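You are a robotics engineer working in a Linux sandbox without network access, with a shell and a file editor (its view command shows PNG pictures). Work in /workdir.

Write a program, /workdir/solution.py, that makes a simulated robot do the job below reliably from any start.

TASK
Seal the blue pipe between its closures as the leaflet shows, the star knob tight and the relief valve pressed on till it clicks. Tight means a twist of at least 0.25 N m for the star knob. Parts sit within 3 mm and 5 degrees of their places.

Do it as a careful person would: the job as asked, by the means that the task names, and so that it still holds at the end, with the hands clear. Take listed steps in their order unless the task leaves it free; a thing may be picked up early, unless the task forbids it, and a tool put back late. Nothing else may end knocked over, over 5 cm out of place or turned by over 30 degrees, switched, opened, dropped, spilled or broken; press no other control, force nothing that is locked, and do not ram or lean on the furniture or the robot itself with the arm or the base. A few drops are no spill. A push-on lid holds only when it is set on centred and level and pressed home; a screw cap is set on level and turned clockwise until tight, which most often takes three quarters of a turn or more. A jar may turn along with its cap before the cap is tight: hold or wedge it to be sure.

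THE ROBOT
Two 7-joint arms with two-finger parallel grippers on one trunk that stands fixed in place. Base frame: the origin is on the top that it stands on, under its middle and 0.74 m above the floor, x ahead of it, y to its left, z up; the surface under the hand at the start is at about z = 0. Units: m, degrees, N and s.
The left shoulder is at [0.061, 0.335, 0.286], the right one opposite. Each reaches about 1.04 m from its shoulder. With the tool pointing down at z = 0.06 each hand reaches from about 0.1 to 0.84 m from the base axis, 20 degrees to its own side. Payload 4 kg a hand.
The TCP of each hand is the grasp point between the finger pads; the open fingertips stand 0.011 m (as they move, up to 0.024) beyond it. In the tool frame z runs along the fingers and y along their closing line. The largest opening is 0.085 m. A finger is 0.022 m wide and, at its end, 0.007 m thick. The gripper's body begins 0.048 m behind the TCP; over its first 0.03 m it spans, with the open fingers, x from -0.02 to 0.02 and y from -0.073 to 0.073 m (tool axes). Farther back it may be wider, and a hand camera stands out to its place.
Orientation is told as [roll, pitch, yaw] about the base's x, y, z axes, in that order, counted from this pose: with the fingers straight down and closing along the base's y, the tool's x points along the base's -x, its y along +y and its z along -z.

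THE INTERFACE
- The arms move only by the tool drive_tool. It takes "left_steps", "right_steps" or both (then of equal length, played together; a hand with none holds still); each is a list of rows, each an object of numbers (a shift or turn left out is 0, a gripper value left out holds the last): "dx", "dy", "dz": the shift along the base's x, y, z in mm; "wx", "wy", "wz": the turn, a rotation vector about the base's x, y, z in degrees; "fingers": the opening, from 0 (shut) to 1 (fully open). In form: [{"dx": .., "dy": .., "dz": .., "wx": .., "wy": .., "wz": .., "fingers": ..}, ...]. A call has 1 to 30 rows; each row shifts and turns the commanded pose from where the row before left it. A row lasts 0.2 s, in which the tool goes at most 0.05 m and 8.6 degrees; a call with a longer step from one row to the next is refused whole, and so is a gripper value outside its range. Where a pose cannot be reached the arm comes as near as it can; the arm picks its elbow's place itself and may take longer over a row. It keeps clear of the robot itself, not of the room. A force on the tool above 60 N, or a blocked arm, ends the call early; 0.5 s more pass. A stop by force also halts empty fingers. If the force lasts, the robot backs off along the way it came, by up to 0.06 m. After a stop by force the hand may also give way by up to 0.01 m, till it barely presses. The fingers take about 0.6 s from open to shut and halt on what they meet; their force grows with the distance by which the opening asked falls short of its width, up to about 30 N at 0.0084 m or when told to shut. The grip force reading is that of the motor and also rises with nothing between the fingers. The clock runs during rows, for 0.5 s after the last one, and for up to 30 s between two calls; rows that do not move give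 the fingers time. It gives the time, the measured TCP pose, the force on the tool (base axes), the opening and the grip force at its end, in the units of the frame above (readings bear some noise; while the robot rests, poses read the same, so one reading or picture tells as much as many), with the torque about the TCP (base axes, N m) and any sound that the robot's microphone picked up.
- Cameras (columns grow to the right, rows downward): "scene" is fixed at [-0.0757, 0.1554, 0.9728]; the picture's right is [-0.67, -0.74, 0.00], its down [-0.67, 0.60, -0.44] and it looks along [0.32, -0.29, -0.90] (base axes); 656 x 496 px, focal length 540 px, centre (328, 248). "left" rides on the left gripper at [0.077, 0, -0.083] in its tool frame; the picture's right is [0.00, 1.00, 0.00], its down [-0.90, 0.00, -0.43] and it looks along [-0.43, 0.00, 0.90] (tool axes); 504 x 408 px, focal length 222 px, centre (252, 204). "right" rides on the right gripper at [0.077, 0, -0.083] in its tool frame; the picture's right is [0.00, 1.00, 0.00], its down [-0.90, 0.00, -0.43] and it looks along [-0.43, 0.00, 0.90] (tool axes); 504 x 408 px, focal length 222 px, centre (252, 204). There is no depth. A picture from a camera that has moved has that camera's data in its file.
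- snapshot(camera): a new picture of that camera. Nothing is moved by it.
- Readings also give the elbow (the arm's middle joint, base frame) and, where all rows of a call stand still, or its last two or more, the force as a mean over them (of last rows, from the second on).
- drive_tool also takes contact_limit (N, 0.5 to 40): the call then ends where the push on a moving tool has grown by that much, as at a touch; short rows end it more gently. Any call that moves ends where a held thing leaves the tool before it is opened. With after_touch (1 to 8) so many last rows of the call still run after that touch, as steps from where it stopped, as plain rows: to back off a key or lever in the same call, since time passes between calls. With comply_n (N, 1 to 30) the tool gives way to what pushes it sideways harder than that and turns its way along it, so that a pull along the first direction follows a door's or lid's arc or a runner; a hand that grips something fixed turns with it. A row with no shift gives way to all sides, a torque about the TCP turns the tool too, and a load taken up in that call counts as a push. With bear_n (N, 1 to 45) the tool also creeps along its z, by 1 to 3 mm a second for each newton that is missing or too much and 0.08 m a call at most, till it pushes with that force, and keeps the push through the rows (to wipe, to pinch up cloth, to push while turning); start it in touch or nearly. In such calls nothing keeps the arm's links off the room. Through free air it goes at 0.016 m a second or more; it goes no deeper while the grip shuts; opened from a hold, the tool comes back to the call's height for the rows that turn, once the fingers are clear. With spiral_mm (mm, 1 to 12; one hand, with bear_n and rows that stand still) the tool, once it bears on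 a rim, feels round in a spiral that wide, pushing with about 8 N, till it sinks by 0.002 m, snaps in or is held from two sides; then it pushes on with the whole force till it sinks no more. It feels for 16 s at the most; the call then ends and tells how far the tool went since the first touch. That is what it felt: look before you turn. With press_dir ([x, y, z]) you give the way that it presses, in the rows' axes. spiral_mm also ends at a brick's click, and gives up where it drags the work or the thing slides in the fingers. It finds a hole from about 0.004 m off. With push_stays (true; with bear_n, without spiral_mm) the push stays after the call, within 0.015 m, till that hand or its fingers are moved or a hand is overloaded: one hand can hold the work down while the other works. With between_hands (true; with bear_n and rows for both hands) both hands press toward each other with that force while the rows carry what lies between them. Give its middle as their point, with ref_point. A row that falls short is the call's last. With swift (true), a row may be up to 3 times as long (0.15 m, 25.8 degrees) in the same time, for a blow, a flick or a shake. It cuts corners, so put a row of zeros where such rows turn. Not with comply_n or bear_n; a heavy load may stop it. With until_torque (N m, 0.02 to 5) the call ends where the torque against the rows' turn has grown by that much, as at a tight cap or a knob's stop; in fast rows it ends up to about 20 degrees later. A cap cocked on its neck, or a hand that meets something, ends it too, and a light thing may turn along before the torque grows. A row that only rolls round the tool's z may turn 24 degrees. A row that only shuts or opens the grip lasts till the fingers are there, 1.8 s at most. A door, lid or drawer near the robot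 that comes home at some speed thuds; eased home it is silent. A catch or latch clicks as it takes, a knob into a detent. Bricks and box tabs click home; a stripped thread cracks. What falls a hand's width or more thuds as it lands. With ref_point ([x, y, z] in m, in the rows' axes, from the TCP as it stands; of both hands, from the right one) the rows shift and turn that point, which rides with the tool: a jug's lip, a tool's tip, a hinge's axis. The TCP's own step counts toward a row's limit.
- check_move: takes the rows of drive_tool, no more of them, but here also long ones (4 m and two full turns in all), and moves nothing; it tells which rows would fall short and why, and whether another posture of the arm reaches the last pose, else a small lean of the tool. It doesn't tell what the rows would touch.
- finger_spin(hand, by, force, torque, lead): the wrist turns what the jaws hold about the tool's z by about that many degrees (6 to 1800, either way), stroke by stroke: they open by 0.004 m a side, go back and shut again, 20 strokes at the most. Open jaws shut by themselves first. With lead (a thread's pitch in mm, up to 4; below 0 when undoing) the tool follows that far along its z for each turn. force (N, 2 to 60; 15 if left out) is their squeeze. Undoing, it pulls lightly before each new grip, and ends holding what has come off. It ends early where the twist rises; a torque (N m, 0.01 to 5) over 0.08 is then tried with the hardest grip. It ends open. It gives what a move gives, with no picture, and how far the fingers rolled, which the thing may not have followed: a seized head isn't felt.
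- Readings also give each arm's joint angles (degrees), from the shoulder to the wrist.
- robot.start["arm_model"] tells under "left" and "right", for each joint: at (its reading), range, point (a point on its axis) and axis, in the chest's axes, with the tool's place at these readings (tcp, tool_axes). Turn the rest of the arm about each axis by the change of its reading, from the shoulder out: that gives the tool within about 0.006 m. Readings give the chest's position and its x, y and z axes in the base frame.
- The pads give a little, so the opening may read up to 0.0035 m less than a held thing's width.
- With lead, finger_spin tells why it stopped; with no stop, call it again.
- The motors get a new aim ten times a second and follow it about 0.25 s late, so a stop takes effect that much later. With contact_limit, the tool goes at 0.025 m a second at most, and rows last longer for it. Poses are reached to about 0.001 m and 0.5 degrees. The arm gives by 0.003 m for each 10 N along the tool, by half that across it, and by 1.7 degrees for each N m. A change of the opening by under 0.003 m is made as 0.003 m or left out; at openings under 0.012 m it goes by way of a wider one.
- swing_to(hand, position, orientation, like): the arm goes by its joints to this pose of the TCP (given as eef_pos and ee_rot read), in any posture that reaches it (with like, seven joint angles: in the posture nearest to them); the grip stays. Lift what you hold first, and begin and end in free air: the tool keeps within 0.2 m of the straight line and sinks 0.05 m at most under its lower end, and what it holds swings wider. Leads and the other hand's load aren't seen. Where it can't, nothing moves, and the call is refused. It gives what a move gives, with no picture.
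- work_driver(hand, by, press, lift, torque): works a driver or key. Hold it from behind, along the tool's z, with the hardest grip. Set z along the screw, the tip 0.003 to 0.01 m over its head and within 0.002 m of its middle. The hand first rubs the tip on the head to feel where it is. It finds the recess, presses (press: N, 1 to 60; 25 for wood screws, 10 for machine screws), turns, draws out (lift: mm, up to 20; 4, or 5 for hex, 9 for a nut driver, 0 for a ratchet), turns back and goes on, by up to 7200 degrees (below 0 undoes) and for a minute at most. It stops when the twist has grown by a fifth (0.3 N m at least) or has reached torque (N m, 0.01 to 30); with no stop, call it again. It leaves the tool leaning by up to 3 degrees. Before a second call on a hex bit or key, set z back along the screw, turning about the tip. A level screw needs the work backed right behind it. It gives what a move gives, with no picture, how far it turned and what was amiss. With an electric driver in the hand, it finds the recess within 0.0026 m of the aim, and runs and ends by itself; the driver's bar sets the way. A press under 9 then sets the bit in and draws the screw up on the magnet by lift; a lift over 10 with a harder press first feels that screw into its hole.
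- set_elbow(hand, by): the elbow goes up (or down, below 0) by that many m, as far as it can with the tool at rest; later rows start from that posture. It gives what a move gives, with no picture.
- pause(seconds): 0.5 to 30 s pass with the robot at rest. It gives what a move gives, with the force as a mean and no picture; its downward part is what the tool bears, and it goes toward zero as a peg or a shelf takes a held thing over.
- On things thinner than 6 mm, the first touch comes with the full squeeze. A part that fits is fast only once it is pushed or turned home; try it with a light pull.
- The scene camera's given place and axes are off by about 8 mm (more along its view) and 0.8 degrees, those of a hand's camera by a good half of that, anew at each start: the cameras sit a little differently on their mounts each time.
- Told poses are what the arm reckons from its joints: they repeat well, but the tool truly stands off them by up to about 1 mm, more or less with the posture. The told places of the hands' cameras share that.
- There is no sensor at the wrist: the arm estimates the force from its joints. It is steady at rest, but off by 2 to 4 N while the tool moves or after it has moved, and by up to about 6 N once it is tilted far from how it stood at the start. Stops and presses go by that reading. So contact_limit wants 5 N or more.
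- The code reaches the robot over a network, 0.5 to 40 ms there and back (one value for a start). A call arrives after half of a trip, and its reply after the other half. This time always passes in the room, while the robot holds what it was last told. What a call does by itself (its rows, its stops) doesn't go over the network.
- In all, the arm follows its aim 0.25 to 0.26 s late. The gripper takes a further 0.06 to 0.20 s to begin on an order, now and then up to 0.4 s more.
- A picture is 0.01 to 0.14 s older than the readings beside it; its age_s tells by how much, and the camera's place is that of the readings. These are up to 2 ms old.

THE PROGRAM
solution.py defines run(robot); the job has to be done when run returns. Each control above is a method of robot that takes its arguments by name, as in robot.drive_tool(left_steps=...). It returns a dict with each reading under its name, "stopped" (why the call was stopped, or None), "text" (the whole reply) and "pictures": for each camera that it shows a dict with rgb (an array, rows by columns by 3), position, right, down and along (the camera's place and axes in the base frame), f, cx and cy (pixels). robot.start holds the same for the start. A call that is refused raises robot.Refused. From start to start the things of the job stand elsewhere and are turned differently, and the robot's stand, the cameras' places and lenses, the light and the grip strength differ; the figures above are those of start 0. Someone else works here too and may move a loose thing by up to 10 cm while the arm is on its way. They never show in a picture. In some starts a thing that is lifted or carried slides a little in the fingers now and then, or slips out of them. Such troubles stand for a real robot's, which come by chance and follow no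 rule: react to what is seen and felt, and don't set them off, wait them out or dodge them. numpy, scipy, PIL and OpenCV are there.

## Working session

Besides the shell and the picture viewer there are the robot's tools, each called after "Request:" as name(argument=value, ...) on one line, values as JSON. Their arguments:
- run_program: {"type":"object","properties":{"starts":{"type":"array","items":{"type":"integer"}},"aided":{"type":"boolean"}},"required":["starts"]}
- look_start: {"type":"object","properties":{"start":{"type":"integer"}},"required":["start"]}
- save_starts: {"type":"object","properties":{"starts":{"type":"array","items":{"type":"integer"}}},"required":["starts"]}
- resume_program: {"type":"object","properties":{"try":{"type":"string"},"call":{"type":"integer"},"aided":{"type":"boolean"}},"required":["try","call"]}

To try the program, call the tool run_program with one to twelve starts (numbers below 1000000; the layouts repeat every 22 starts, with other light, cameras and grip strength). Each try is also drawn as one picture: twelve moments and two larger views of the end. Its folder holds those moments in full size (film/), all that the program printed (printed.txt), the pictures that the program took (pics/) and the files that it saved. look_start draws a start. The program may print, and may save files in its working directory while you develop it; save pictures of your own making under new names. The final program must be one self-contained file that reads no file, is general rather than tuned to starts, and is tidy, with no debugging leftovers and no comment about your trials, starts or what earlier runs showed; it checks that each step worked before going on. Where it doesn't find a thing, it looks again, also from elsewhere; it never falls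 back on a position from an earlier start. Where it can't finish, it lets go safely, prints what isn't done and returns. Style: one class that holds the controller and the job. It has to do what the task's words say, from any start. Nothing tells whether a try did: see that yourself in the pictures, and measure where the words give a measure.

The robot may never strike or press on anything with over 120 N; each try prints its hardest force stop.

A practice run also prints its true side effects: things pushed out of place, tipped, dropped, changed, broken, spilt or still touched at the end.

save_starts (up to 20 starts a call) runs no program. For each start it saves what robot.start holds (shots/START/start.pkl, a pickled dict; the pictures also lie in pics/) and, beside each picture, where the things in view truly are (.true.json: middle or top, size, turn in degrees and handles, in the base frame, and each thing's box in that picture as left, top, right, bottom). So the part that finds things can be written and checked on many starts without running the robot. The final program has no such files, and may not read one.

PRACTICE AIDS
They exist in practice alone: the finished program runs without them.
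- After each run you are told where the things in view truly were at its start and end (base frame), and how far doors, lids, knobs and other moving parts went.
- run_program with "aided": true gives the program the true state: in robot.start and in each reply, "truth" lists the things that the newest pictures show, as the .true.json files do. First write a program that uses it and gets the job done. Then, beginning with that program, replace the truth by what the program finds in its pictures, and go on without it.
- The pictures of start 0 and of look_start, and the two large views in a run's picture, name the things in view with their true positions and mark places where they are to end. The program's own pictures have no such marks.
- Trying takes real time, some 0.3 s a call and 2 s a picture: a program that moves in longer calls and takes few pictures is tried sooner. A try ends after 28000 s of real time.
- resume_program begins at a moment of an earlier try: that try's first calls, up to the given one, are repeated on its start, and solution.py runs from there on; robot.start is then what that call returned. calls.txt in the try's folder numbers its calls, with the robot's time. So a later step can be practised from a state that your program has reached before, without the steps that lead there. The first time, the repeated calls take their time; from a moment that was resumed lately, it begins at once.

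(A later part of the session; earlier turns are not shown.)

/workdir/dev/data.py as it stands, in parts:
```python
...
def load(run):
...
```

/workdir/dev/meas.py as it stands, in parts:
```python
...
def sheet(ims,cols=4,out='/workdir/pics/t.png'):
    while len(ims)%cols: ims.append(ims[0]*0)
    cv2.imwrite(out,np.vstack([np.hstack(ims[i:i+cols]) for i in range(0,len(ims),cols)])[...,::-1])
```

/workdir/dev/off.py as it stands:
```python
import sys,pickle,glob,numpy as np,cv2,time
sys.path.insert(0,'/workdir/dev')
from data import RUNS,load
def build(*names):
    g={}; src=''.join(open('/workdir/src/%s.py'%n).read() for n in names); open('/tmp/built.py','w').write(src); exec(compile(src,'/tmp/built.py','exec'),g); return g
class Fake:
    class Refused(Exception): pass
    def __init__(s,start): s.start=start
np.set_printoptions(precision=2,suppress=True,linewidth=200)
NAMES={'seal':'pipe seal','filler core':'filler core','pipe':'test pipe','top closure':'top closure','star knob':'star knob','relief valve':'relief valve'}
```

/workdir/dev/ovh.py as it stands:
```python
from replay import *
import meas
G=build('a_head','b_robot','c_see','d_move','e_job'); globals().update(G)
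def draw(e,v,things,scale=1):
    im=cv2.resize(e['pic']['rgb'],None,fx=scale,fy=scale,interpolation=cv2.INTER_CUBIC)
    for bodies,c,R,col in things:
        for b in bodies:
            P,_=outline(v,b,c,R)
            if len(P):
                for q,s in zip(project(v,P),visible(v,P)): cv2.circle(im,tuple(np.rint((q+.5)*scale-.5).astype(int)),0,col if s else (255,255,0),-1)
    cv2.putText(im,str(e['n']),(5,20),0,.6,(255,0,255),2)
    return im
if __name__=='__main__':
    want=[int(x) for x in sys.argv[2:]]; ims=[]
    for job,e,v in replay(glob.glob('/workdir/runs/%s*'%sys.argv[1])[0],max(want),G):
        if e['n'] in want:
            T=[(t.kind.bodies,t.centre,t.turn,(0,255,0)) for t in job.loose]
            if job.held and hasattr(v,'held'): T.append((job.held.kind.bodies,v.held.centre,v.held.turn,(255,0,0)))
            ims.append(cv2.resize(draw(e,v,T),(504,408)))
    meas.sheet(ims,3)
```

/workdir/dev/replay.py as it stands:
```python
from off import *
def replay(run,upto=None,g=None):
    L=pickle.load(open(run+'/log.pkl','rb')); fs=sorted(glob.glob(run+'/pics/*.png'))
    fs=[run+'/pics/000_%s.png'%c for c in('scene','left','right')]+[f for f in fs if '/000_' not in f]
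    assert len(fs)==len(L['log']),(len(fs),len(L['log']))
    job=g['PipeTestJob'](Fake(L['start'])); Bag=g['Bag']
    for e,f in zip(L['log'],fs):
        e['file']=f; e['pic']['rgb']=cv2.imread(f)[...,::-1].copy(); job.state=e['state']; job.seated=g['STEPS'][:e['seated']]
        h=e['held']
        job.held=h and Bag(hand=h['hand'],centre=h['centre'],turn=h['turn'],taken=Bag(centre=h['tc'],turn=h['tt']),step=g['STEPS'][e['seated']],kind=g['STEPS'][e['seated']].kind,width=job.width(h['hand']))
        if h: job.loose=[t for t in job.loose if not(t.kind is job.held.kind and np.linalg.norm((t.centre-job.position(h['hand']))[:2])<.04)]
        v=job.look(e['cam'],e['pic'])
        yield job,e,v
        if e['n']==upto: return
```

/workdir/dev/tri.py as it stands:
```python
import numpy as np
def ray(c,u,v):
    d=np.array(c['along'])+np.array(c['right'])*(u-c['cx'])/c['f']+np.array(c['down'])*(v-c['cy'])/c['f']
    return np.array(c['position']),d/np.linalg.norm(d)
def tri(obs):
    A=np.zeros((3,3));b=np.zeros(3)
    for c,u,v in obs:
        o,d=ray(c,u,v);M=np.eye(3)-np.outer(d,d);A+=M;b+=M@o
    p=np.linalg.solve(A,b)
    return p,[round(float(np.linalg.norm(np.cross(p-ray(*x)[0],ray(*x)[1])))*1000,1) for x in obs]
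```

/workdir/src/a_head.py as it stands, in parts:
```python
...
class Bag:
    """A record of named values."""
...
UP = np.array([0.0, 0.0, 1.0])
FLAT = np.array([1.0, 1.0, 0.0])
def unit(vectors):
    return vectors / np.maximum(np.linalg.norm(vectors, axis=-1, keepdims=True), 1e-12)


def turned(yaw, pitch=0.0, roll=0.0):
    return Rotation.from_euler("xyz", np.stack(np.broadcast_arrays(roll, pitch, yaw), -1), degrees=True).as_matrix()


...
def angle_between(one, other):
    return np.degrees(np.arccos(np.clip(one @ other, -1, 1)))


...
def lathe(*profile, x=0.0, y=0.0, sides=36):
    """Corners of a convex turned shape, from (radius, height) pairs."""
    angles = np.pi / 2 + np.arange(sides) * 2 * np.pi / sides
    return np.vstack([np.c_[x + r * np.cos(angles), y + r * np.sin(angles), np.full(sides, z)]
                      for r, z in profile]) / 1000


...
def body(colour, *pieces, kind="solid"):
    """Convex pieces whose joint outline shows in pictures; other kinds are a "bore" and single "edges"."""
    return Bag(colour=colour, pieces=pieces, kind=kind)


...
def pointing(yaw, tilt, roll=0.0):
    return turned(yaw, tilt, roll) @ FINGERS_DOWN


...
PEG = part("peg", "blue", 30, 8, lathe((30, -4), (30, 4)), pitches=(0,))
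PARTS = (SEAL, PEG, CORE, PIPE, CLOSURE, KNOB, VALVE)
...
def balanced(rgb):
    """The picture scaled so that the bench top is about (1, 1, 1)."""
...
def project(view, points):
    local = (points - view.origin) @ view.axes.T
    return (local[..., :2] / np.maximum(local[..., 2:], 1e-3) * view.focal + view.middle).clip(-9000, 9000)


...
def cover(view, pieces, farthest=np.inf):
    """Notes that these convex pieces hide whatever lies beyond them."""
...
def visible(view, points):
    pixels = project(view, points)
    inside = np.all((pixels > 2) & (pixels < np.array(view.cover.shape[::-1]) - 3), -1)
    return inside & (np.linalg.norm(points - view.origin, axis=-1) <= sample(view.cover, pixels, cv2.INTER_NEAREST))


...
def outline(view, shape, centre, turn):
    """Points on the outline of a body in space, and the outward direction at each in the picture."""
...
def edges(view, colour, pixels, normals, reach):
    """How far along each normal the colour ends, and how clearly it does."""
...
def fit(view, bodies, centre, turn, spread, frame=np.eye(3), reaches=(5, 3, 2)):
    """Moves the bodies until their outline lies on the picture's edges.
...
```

```bash
cd /workdir; sed -i "s/taken=Bag(centre=h\['tc'\],turn=h\['tt'\]),//" dev/replay.py; grep -A1 "LOOK [56] right" runs/019_start1/printed.txt | cut -c1-400; cd dev; python3 ovh.py 019_start1 5 6 69 71 72 75
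```

```text
   LOOK 5 right 0.3s plate q0.66 s0.34 u2.5 [178.   79.1] yaw103.9 e[-1.  -0.9 -0.5]
         seal[204. -81.] p180 q0.92 l0.13 u1.6 | knob[331. -86.] p0 q0.92 l0.15 u1.7 | closure[ 126. -164.] p0 q0.91 l0.15 u1.8 | pipe[185. 313.] p0 q0.91 l0.15 u1.4 | valve[ 246. -163.] p90 q0.86 l0.13 u1.7 | *seal[165. 234.] p0 q0.84 l0.15 u0.9 e[-1.4  0.2 -0. ] | core[266. 327.] p0 q0.83 l0.15 u1.8 | peg[265. 327.] p0 q0.75 l0.15 u1.4
--
   LOOK 6 right 0.2s noplate [(0.62, 0.11)]
         seal[204. -81.] p180 q0.92 l0.13 u1.6 | knob[331. -86.] p0 q0.92 l0.15 u1.7 | closure[ 126. -164.] p0 q0.91 l0.15 u1.8 | pipe[185. 313.] p0 q0.91 l0.15 u1.4 | valve[ 246. -163.] p90 q0.86 l0.13 u1.7 | core[266. 327.] p0 q0.83 l0.15 u1.8 | peg[265. 327.] p0 q0.75 l0.15 u1.4 | *seal[108. 224.] p0 q0.75 l0.15 u4.7 e[-0.8 -0.  -0. ]
```

View /workdir/pics/t.png

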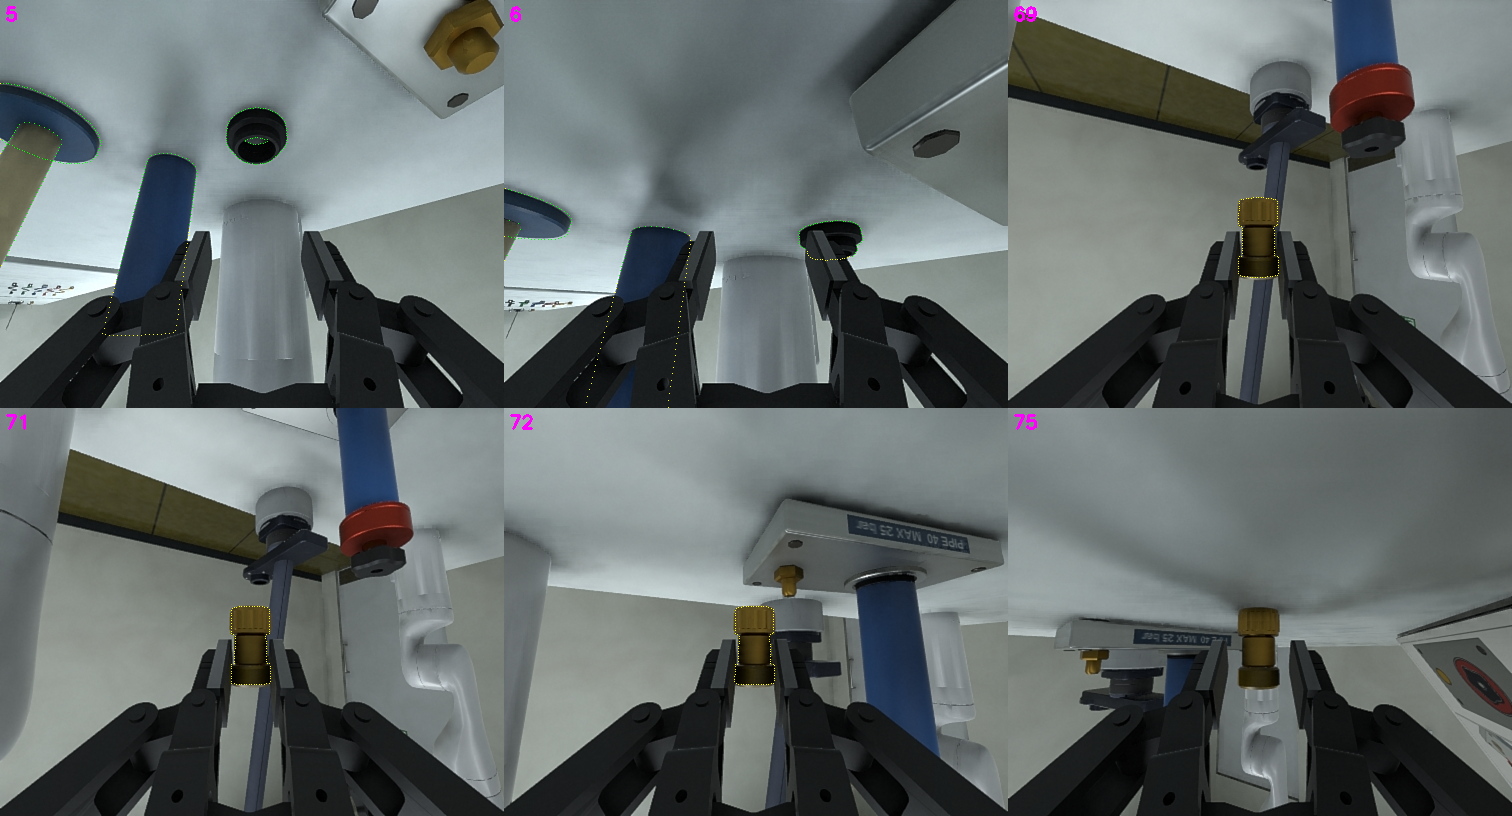

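```bash
cd /workdir; cat > dev/h5.py <<'E'
# true in-hand poses over time
from off import *
globals().update(build('a_head','b_robot','c_see','d_move','e_job'))
np.set_printoptions(precision=1,suppress=True,linewidth=200)
thr=float(sys.argv[2]) if len(sys.argv)>2 else 1.8
for run in sorted(glob.glob('/workdir/runs/%s*'%sys.argv[1])):
    L=pickle.load(open(run+'/log.pkl','rb')); prev=None
    for e in L['log']:
        h=e['held']
        if not h: prev=None; continue
        st=e['state']; tcp=np.array(st[h['hand']+'_eef_pos']); r=st[h['hand']+'_ee_rot']; R=pointing(r[2],r[1],r[0])
        T=[t for t in e['truth'] or [] if t['name']==NAMES[h['kind']]]
        if not T: continue
        t=min(T,key=lambda t:np.linalg.norm(t['centre']-tcp)); c=(t['centre']-tcp)@R
        est=angle_between((R@h['turn'])[:,2],UP)
        ref=h['centre'] if prev is None else prev
        if np.linalg.norm(c-ref)*1000>thr or abs(est-t.get('tilt',0))>3 and abs(180-est-t.get('tilt',0))>3:
            print(run[-10:],e['n'],h['kind'],'first' if prev is None else '','tool d',1000*(c-ref),'world d',1000*R@(c-ref),'tilt',t.get('tilt'),'est %.0f'%est,'pitch',r[1],'w',st[h['hand']+'_grip_width'])
        prev=c
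E
python3 dev/h5.py 019
```

```text
019_start1 34 pipe  tool d [-2.3  0.6  1.5] world d [ 1.4 -0.1 -2.5] tilt 0 est 0 pitch 30.0 w 0.0393
019_start1 80 relief valve first tool d [-1.7  0.   0.8] world d [ 1.6 -0.9 -0.3] tilt 0 est 0 pitch -15.1 w 0.0221
019_start2 69 relief valve  tool d [-0.   0.2 -0.1] world d [-0.1  0.2  0.1] tilt 4 est 0 pitch -29.9 w 0.0212
019_start2 71 relief valve  tool d [ 0.5 -0.4 -0.7] world d [-0.4 -0.7  0.4] tilt 5 est 0 pitch -29.6 w 0.0212
019_start2 73 relief valve  tool d [ 0.8  0.1 -0.7] world d [-0.9 -0.5  0.2] tilt 4 est 0 pitch -31.9 w 0.0212
019_start2 74 relief valve  tool d [ 0.2 -0.4  0.4] world d [ 0.2 -0.3 -0.5] tilt 5 est 0 pitch -31.7 w 0.0212
019_start2 75 relief valve  tool d [-0.2 -0.2 -0.6] world d [-0.  -0.3  0.6] tilt 5 est 0 pitch -31.7 w 0.0212
019_start2 76 relief valve  tool d [0.  0.  0.3] world d [ 0.1  0.1 -0.3] tilt 5 est 0 pitch -31.7 w 0.0212
019_start3 8 seal  tool d [-0.4  0.2 -0.6] world d [ 0.2 -0.   0.7] tilt 5 est 0 pitch -34.3 w 0.024
019_start3 101 relief valve  tool d [-0.6  0.3 -0.7] world d [-0.5  0.8 -0. ] tilt 4 est 1 pitch 51.1 w 0.0208
019_start8 54 star knob first tool d [-2.3 -0.4 -0.3] world d [-1.4  1.9  0.3] tilt 1 est 0 pitch -0.1 w 0.0361
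```

```bash
cd /workdir; cat > dev/near.py <<'E'
# cache views with truth for model tuning
from replay import *
G=build('a_head','b_robot','c_see','d_move','e_job'); globals().update(G)
out=[]
for pat in sys.argv[1:]:
  for run in sorted(glob.glob('/workdir/runs/%s*'%pat)):
    for job,e,v in replay(run,None,G):
        if e['cam']=='scene' or not e['truth']: continue
        for t in job.loose:
            if getattr(t,'view',0) is v and t.error<0.0016 and t.kind is not PEG:
                T=[x for x in e['truth'] if x['name']==NAMES[t.kind.name]]
                if T:
                    x=min(T,key=lambda x:np.linalg.norm(x['centre']-t.centre))
                    if np.linalg.norm(x['centre']-t.centre)<.008:
                        out.append(dict(run=run[-11:],n=e['n'],file=e['file'],kind=t.kind.name,centre=t.centre,turn=t.turn,truth=x,view={k:getattr(v,k) for k in('origin','axes','focal','middle')},cover=v.cover.astype(np.float16)))
pickle.dump(out,open('/workdir/dev/near.pkl','wb')); print(len(out))
E
cd dev; time python3 near.py 019 018; cat > n2.py <<'E'
from off import *
import meas
G=build('a_head','b_robot','c_see','d_move','e_job'); globals().update(G)
np.set_printoptions(precision=1,suppress=True,linewidth=200)
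D=pickle.load(open('near.pkl','rb')); K={k.name:k for k in PARTS}
def mk(d):
    raw=cv2.imread(d['file'])[...,::-1].copy(); v=Bag(**d['view'],rgb=balanced(raw),cover=d['cover'].astype(np.float32),doubt=.004); return raw,v
if __name__=='__main__':
  for name in K:
    E=[]
    for d in D:
        if d['kind']==name:
            s=d['centre']-d['view']['origin']; dist=np.linalg.norm(s); f=unit(s*FLAT); e=1000*(d['centre']-d['truth']['centre'])
            E.append([1000*dist,np.degrees(np.arcsin(-s[2]/dist)),e@f,e@np.cross(UP,f),d['truth'].get('tilt',0)])
    if E:
        E=np.array(E); print(name,len(E))
        for lo,hi in((0,150),(150,220),(220,400)):
          for tl in sorted(set(np.round(E[:,4]/90))):
            m=(E[:,0]>lo)&(E[:,0]<=hi)&(np.round(E[:,4]/90)==tl)
            if m.any(): print('   ',lo,hi,'tilt',90*tl,m.sum(),'mean',E[m,:4].mean(0),'sd',E[m,2:4].std(0))
E
python3 n2.py
```

```text
323
seal 65
    0 150 tilt 0.0 4 mean [124.9  20.3   0.9  -0.1] sd [0.2 0.3]
    0 150 tilt 180.0 7 mean [130.9  50.   -0.2  -0. ] sd [0.4 0.3]
    150 220 tilt 0.0 12 mean [185.3  48.8   0.6   0.2] sd [0.6 0.5]
    150 220 tilt 180.0 7 mean [180.5  62.    0.3   0. ] sd [0.4 0.3]
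    220 400 tilt 180.0 35 mean [309.7  64.9  -0.3  -0.1] sd [0.5 0.4]
filler core 22
    150 220 tilt 0.0 6 mean [171.7  75.5   0.3  -0.1] sd [0.4 0.5]
    220 400 tilt 0.0 16 mean [300.2  81.2  -0.5  -0.3] sd [1.6 0.5]
pipe 34
    150 220 tilt 0.0 11 mean [188.   63.4  -0.6   0.1] sd [0.4 0.3]
    220 400 tilt 0.0 23 mean [303.2  74.2  -0.4   0.2] sd [0.5 0.4]
top closure 41
    0 150 tilt 0.0 8 mean [114.   65.8   0.3  -0.1] sd [0.5 0.4]
    150 220 tilt 0.0 9 mean [170.4  72.1   0.4  -0.2] sd [0.6 0.5]
    220 400 tilt 0.0 24 mean [300.8  76.9   0.4  -0.3] sd [0.6 0.3]
star knob 67
    0 150 tilt 0.0 5 mean [126.2  54.8  -1.8  -0.4] sd [0.5 0.2]
    150 220 tilt 0.0 6 mean [181.9  63.4  -1.   -0.4] sd [0.5 0.2]
    220 400 tilt 0.0 56 mean [301.4  63.   -1.    0.3] sd [0.5 0.5]
relief valve 94
    0 150 tilt 0.0 4 mean [128.5  44.1  -0.3  -0.5] sd [1.  0.3]
    0 150 tilt 90.0 7 mean [116.8  63.   -0.5   0.3] sd [0.4 0.3]
    150 220 tilt 0.0 5 mean [180.7  56.3  -0.4  -0.4] sd [0.6 0.3]
    150 220 tilt 90.0 10 mean [172.3  66.    0.    0.1] sd [0.3 0.4]
    220 400 tilt 0.0 39 mean [317.3  64.8  -0.1  -0. ] sd [0.3 0.6]
    220 400 tilt 90.0 29 mean [310.4  75.3   0.4   0.1] sd [0.5 0.5]
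real	1m48.993s
user	1m40.164s
sys	0m4.076s
```

```bash
cd /workdir/dev; cat > n3.py <<'E'
from n2 import *
name=sys.argv[1]; S=sorted([d for d in D if d['kind']==name],key=lambda d:np.linalg.norm(d['centre']-d['view']['origin']))[:12]; ims=[]
for d in S:
    raw,v=mk(d); c=np.array(d['truth']['centre']); c[2]=d['centre'][2]; p=project(v,c); r=int(26e-3*v.focal/((c-v.origin)@v.axes[2]))+8
    k=378/(2*r); M=np.array([[k,0,189-k*p[0]],[0,k,189-k*p[1]]]); g=(255*(raw/255.)**0.6).astype(np.uint8); im=cv2.warpAffine(g,M,(378,378),flags=cv2.INTER_CUBIC)
    for b in K[name].bodies:
        for q in project(v,outline(v,b,c,d['turn'])[0]): cv2.circle(im,tuple(np.rint(M@np.append(q,1)).astype(int)),1,(255,0,0),-1)
    ims.append(im)
meas.sheet(ims,4)
E
python3 n3.py "star knob"; cp ../pics/t.png ../pics/t1.png; python3 n3.py "relief valve"
```

```text
(no output)
```

View /workdir/pics/t1.png

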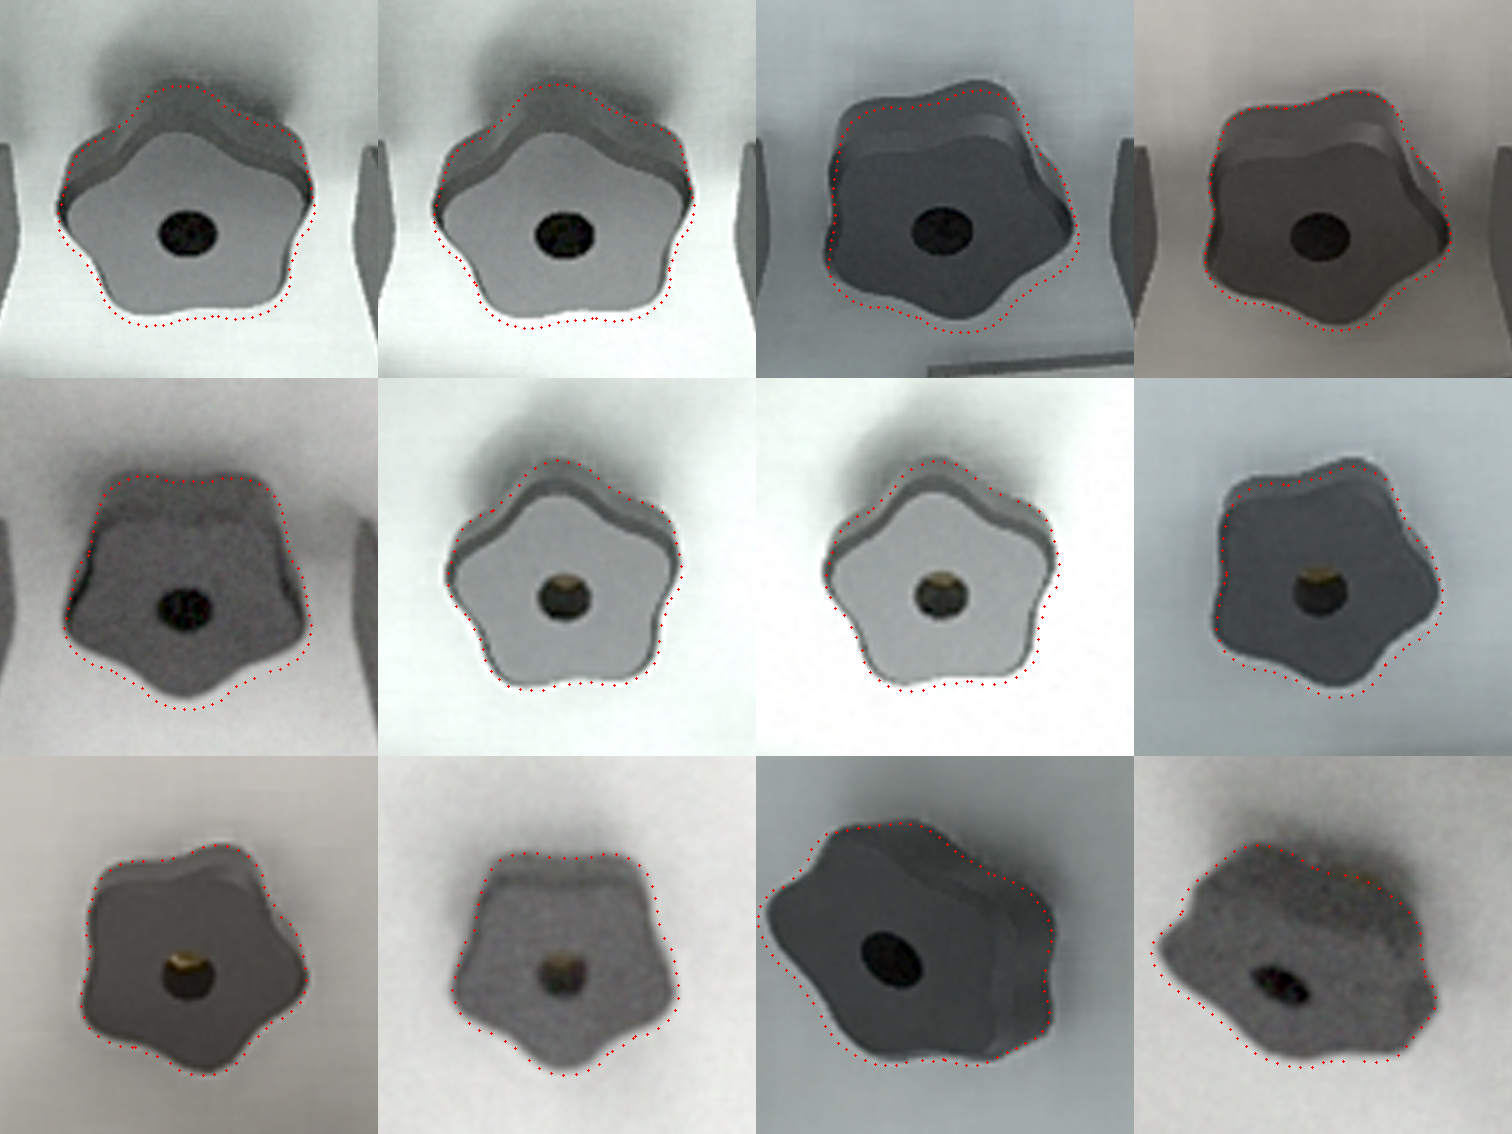

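View /workdir/pics/t.png

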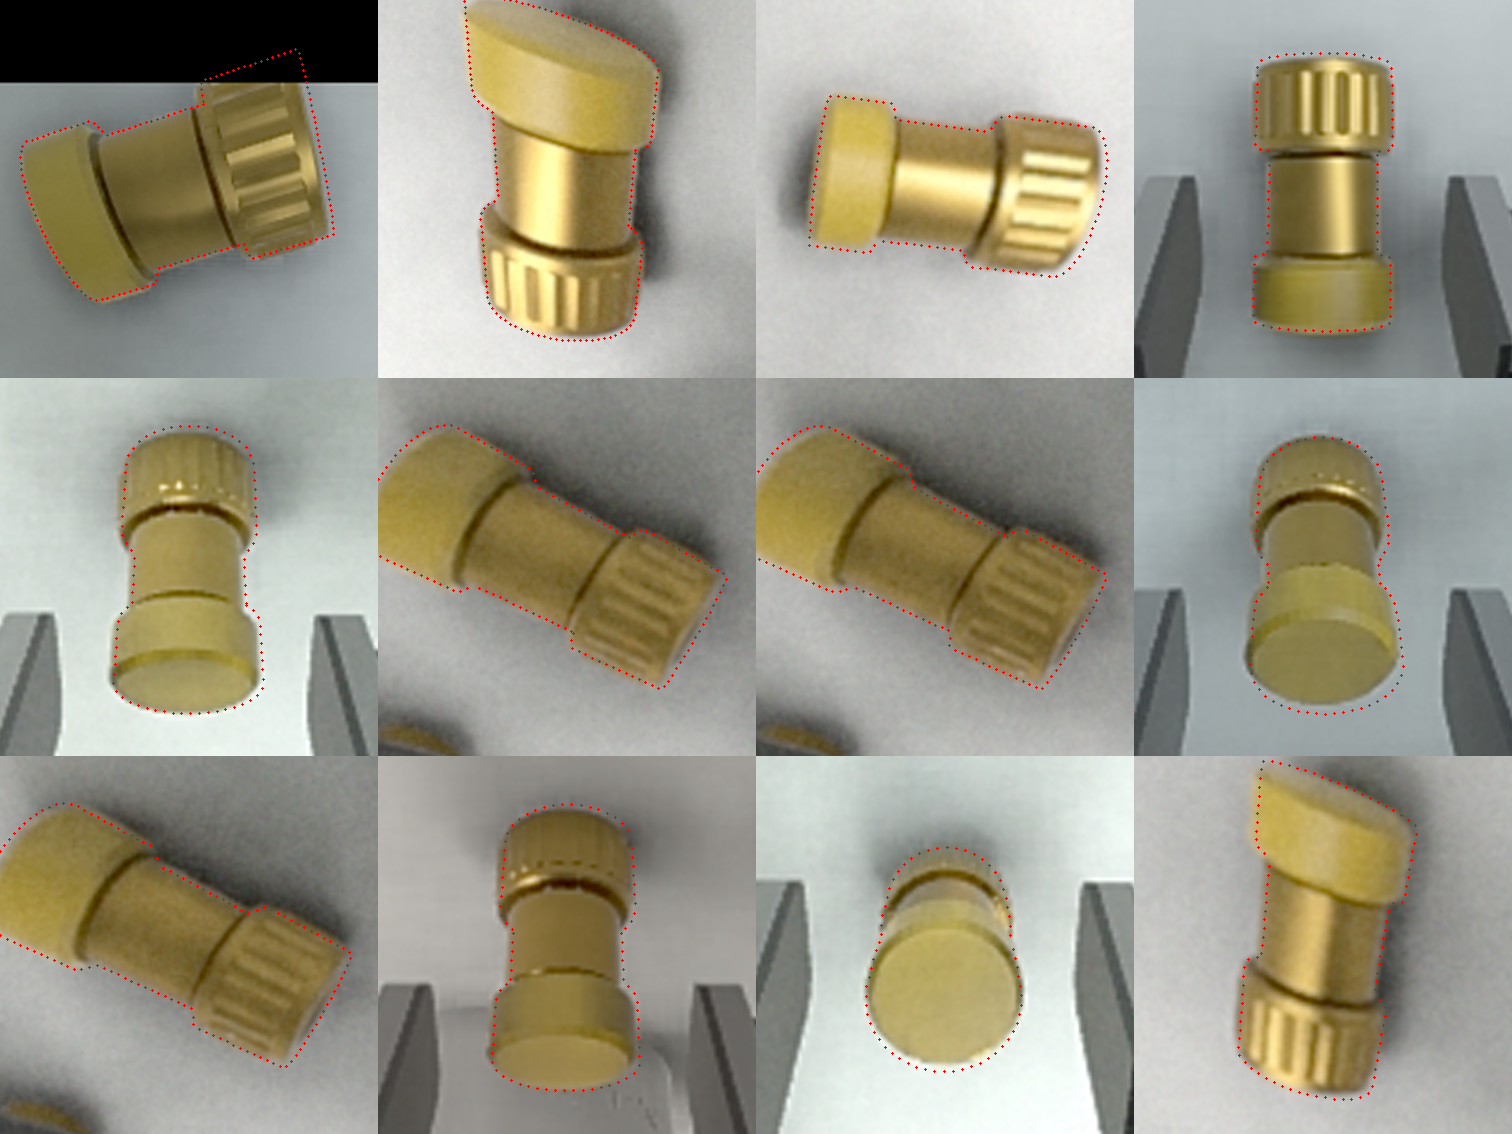

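```bash
cd /workdir/dev; cat > n4.py <<'E'
from n2 import *
from scipy.optimize import least_squares
def knob(p):
    r0,z0,z1,c,rl,xl=p
    return [lathe((r0,z0),(r0,z1),(r0-c,11.5))]+[lathe((rl,z0),(rl,z1),(rl-c,11.5),x=xl,sides=16)@turned(72*l) for l in range(5)]
def valve(p):
    r1,z1,r2,r3,z3,c1,c3=p
    return [lathe((r1-c1,-20),(r1,-20+c1),(r1,z1-c1),(r1-c1,z1)),lathe((r2,-10),(r2,14)),lathe((r3-c3,z3),(r3,z3+c3),(r3,20-c3),(r3-c3,20))]
for name,f,p,col in(('star knob',knob,[16.2,.5,9.5,1.3,8,11.2],'black'),('relief valve',valve,[11,-6.5,8.7,10.7,10.5,1,1],'brass')):
    S=sorted([d for d in D if d['kind']==name],key=lambda d:np.linalg.norm(d['centre']-d['view']['origin']))[:28]; V=[mk(d)[1] for d in S]; p=np.array(p,float)
    for it in range(5):
        obs=[]; errs=[]; qs=[]
        for d,v in zip(S,V):
            c=np.array(d['truth']['centre']); c[2]=d['centre'][2]; b=body(col,*f(p))
            F=fit(v,[b],c,d['turn'],[.01,.01,0,0,0,.3*(name=='star knob' or d['truth'].get('tilt',0)>45)]); fw=unit((c-v.origin)*FLAT); errs.append(1000*(F.centre-c)@fw); qs.append(F.quality)
            cc=F.centre-0.6*((F.centre-c)@fw)*fw
            P,N=outline(v,b,cc,F.turn); m=visible(v,P); px=project(v,P[m]); g,tr=edges(v,col,px,N[m],3); obs.append((v,cc,F.turn,(px+g[:,None]*N[m])[tr>.6]))
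        print(name,np.round(p,2).tolist(),'bias %.2f sd %.2f q %.3f'%(np.mean(errs),np.std(errs),np.mean(qs)))
        def res(q):
            out=[]
            for v,c,R,pts in obs:
                ds=[]
                for piece in f(q):
                    px=project(v,c+piece@R.T); h=px[cv2.convexHull(px.astype(np.float32),returnPoints=False)[:,0]]; n=unit((np.roll(h,-1,0)-h)[:,::-1]*(1,-1)); ds.append((pts@n.T-(h*n).sum(1)).max(1))
                out.append(np.min(ds,0)-q[-1]*0)
            return np.concatenate(out+[(q-p)*1.0])
        p=least_squares(res,p,loss='soft_l1',f_scale=.4,diff_step=2e-3,max_nfev=10).x
E
time python3 n4.py
```

```text
star knob [16.2, 0.5, 9.5, 1.3, 8.0, 11.2] bias -0.45 sd 0.53 q 0.846
star knob [16.28, -0.65, 9.66, 1.58, 7.53, 11.87] bias -0.15 sd 0.51 q 0.870
star knob [16.29, -0.9, 9.49, 1.8, 7.53, 11.9] bias -0.02 sd 0.52 q 0.870
star knob [16.3, -1.01, 9.42, 1.89, 7.51, 11.93] bias 0.04 sd 0.52 q 0.870
star knob [16.31, -1.05, 9.39, 1.93, 7.51, 11.94] bias 0.06 sd 0.53 q 0.870
relief valve [11.0, -6.5, 8.7, 10.7, 10.5, 1.0, 1.0] bias -0.09 sd 0.48 q 0.737
relief valve [11.24, -5.88, 8.73, 10.74, 10.25, 1.31, 1.14] bias -0.05 sd 0.46 q 0.753
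relief valve [11.26, -5.94, 8.74, 10.76, 10.18, 1.39, 1.24] bias -0.04 sd 0.45 q 0.751
relief valve [11.26, -5.89, 8.74, 10.76, 10.08, 1.36, 1.3] bias -0.03 sd 0.45 q 0.753
relief valve [11.26, -5.96, 8.74, 10.77, 10.07, 1.34, 1.32] bias -0.03 sd 0.46 q 0.753
real	0m10.803s
user	0m15.641s
sys	0m0.217s
```

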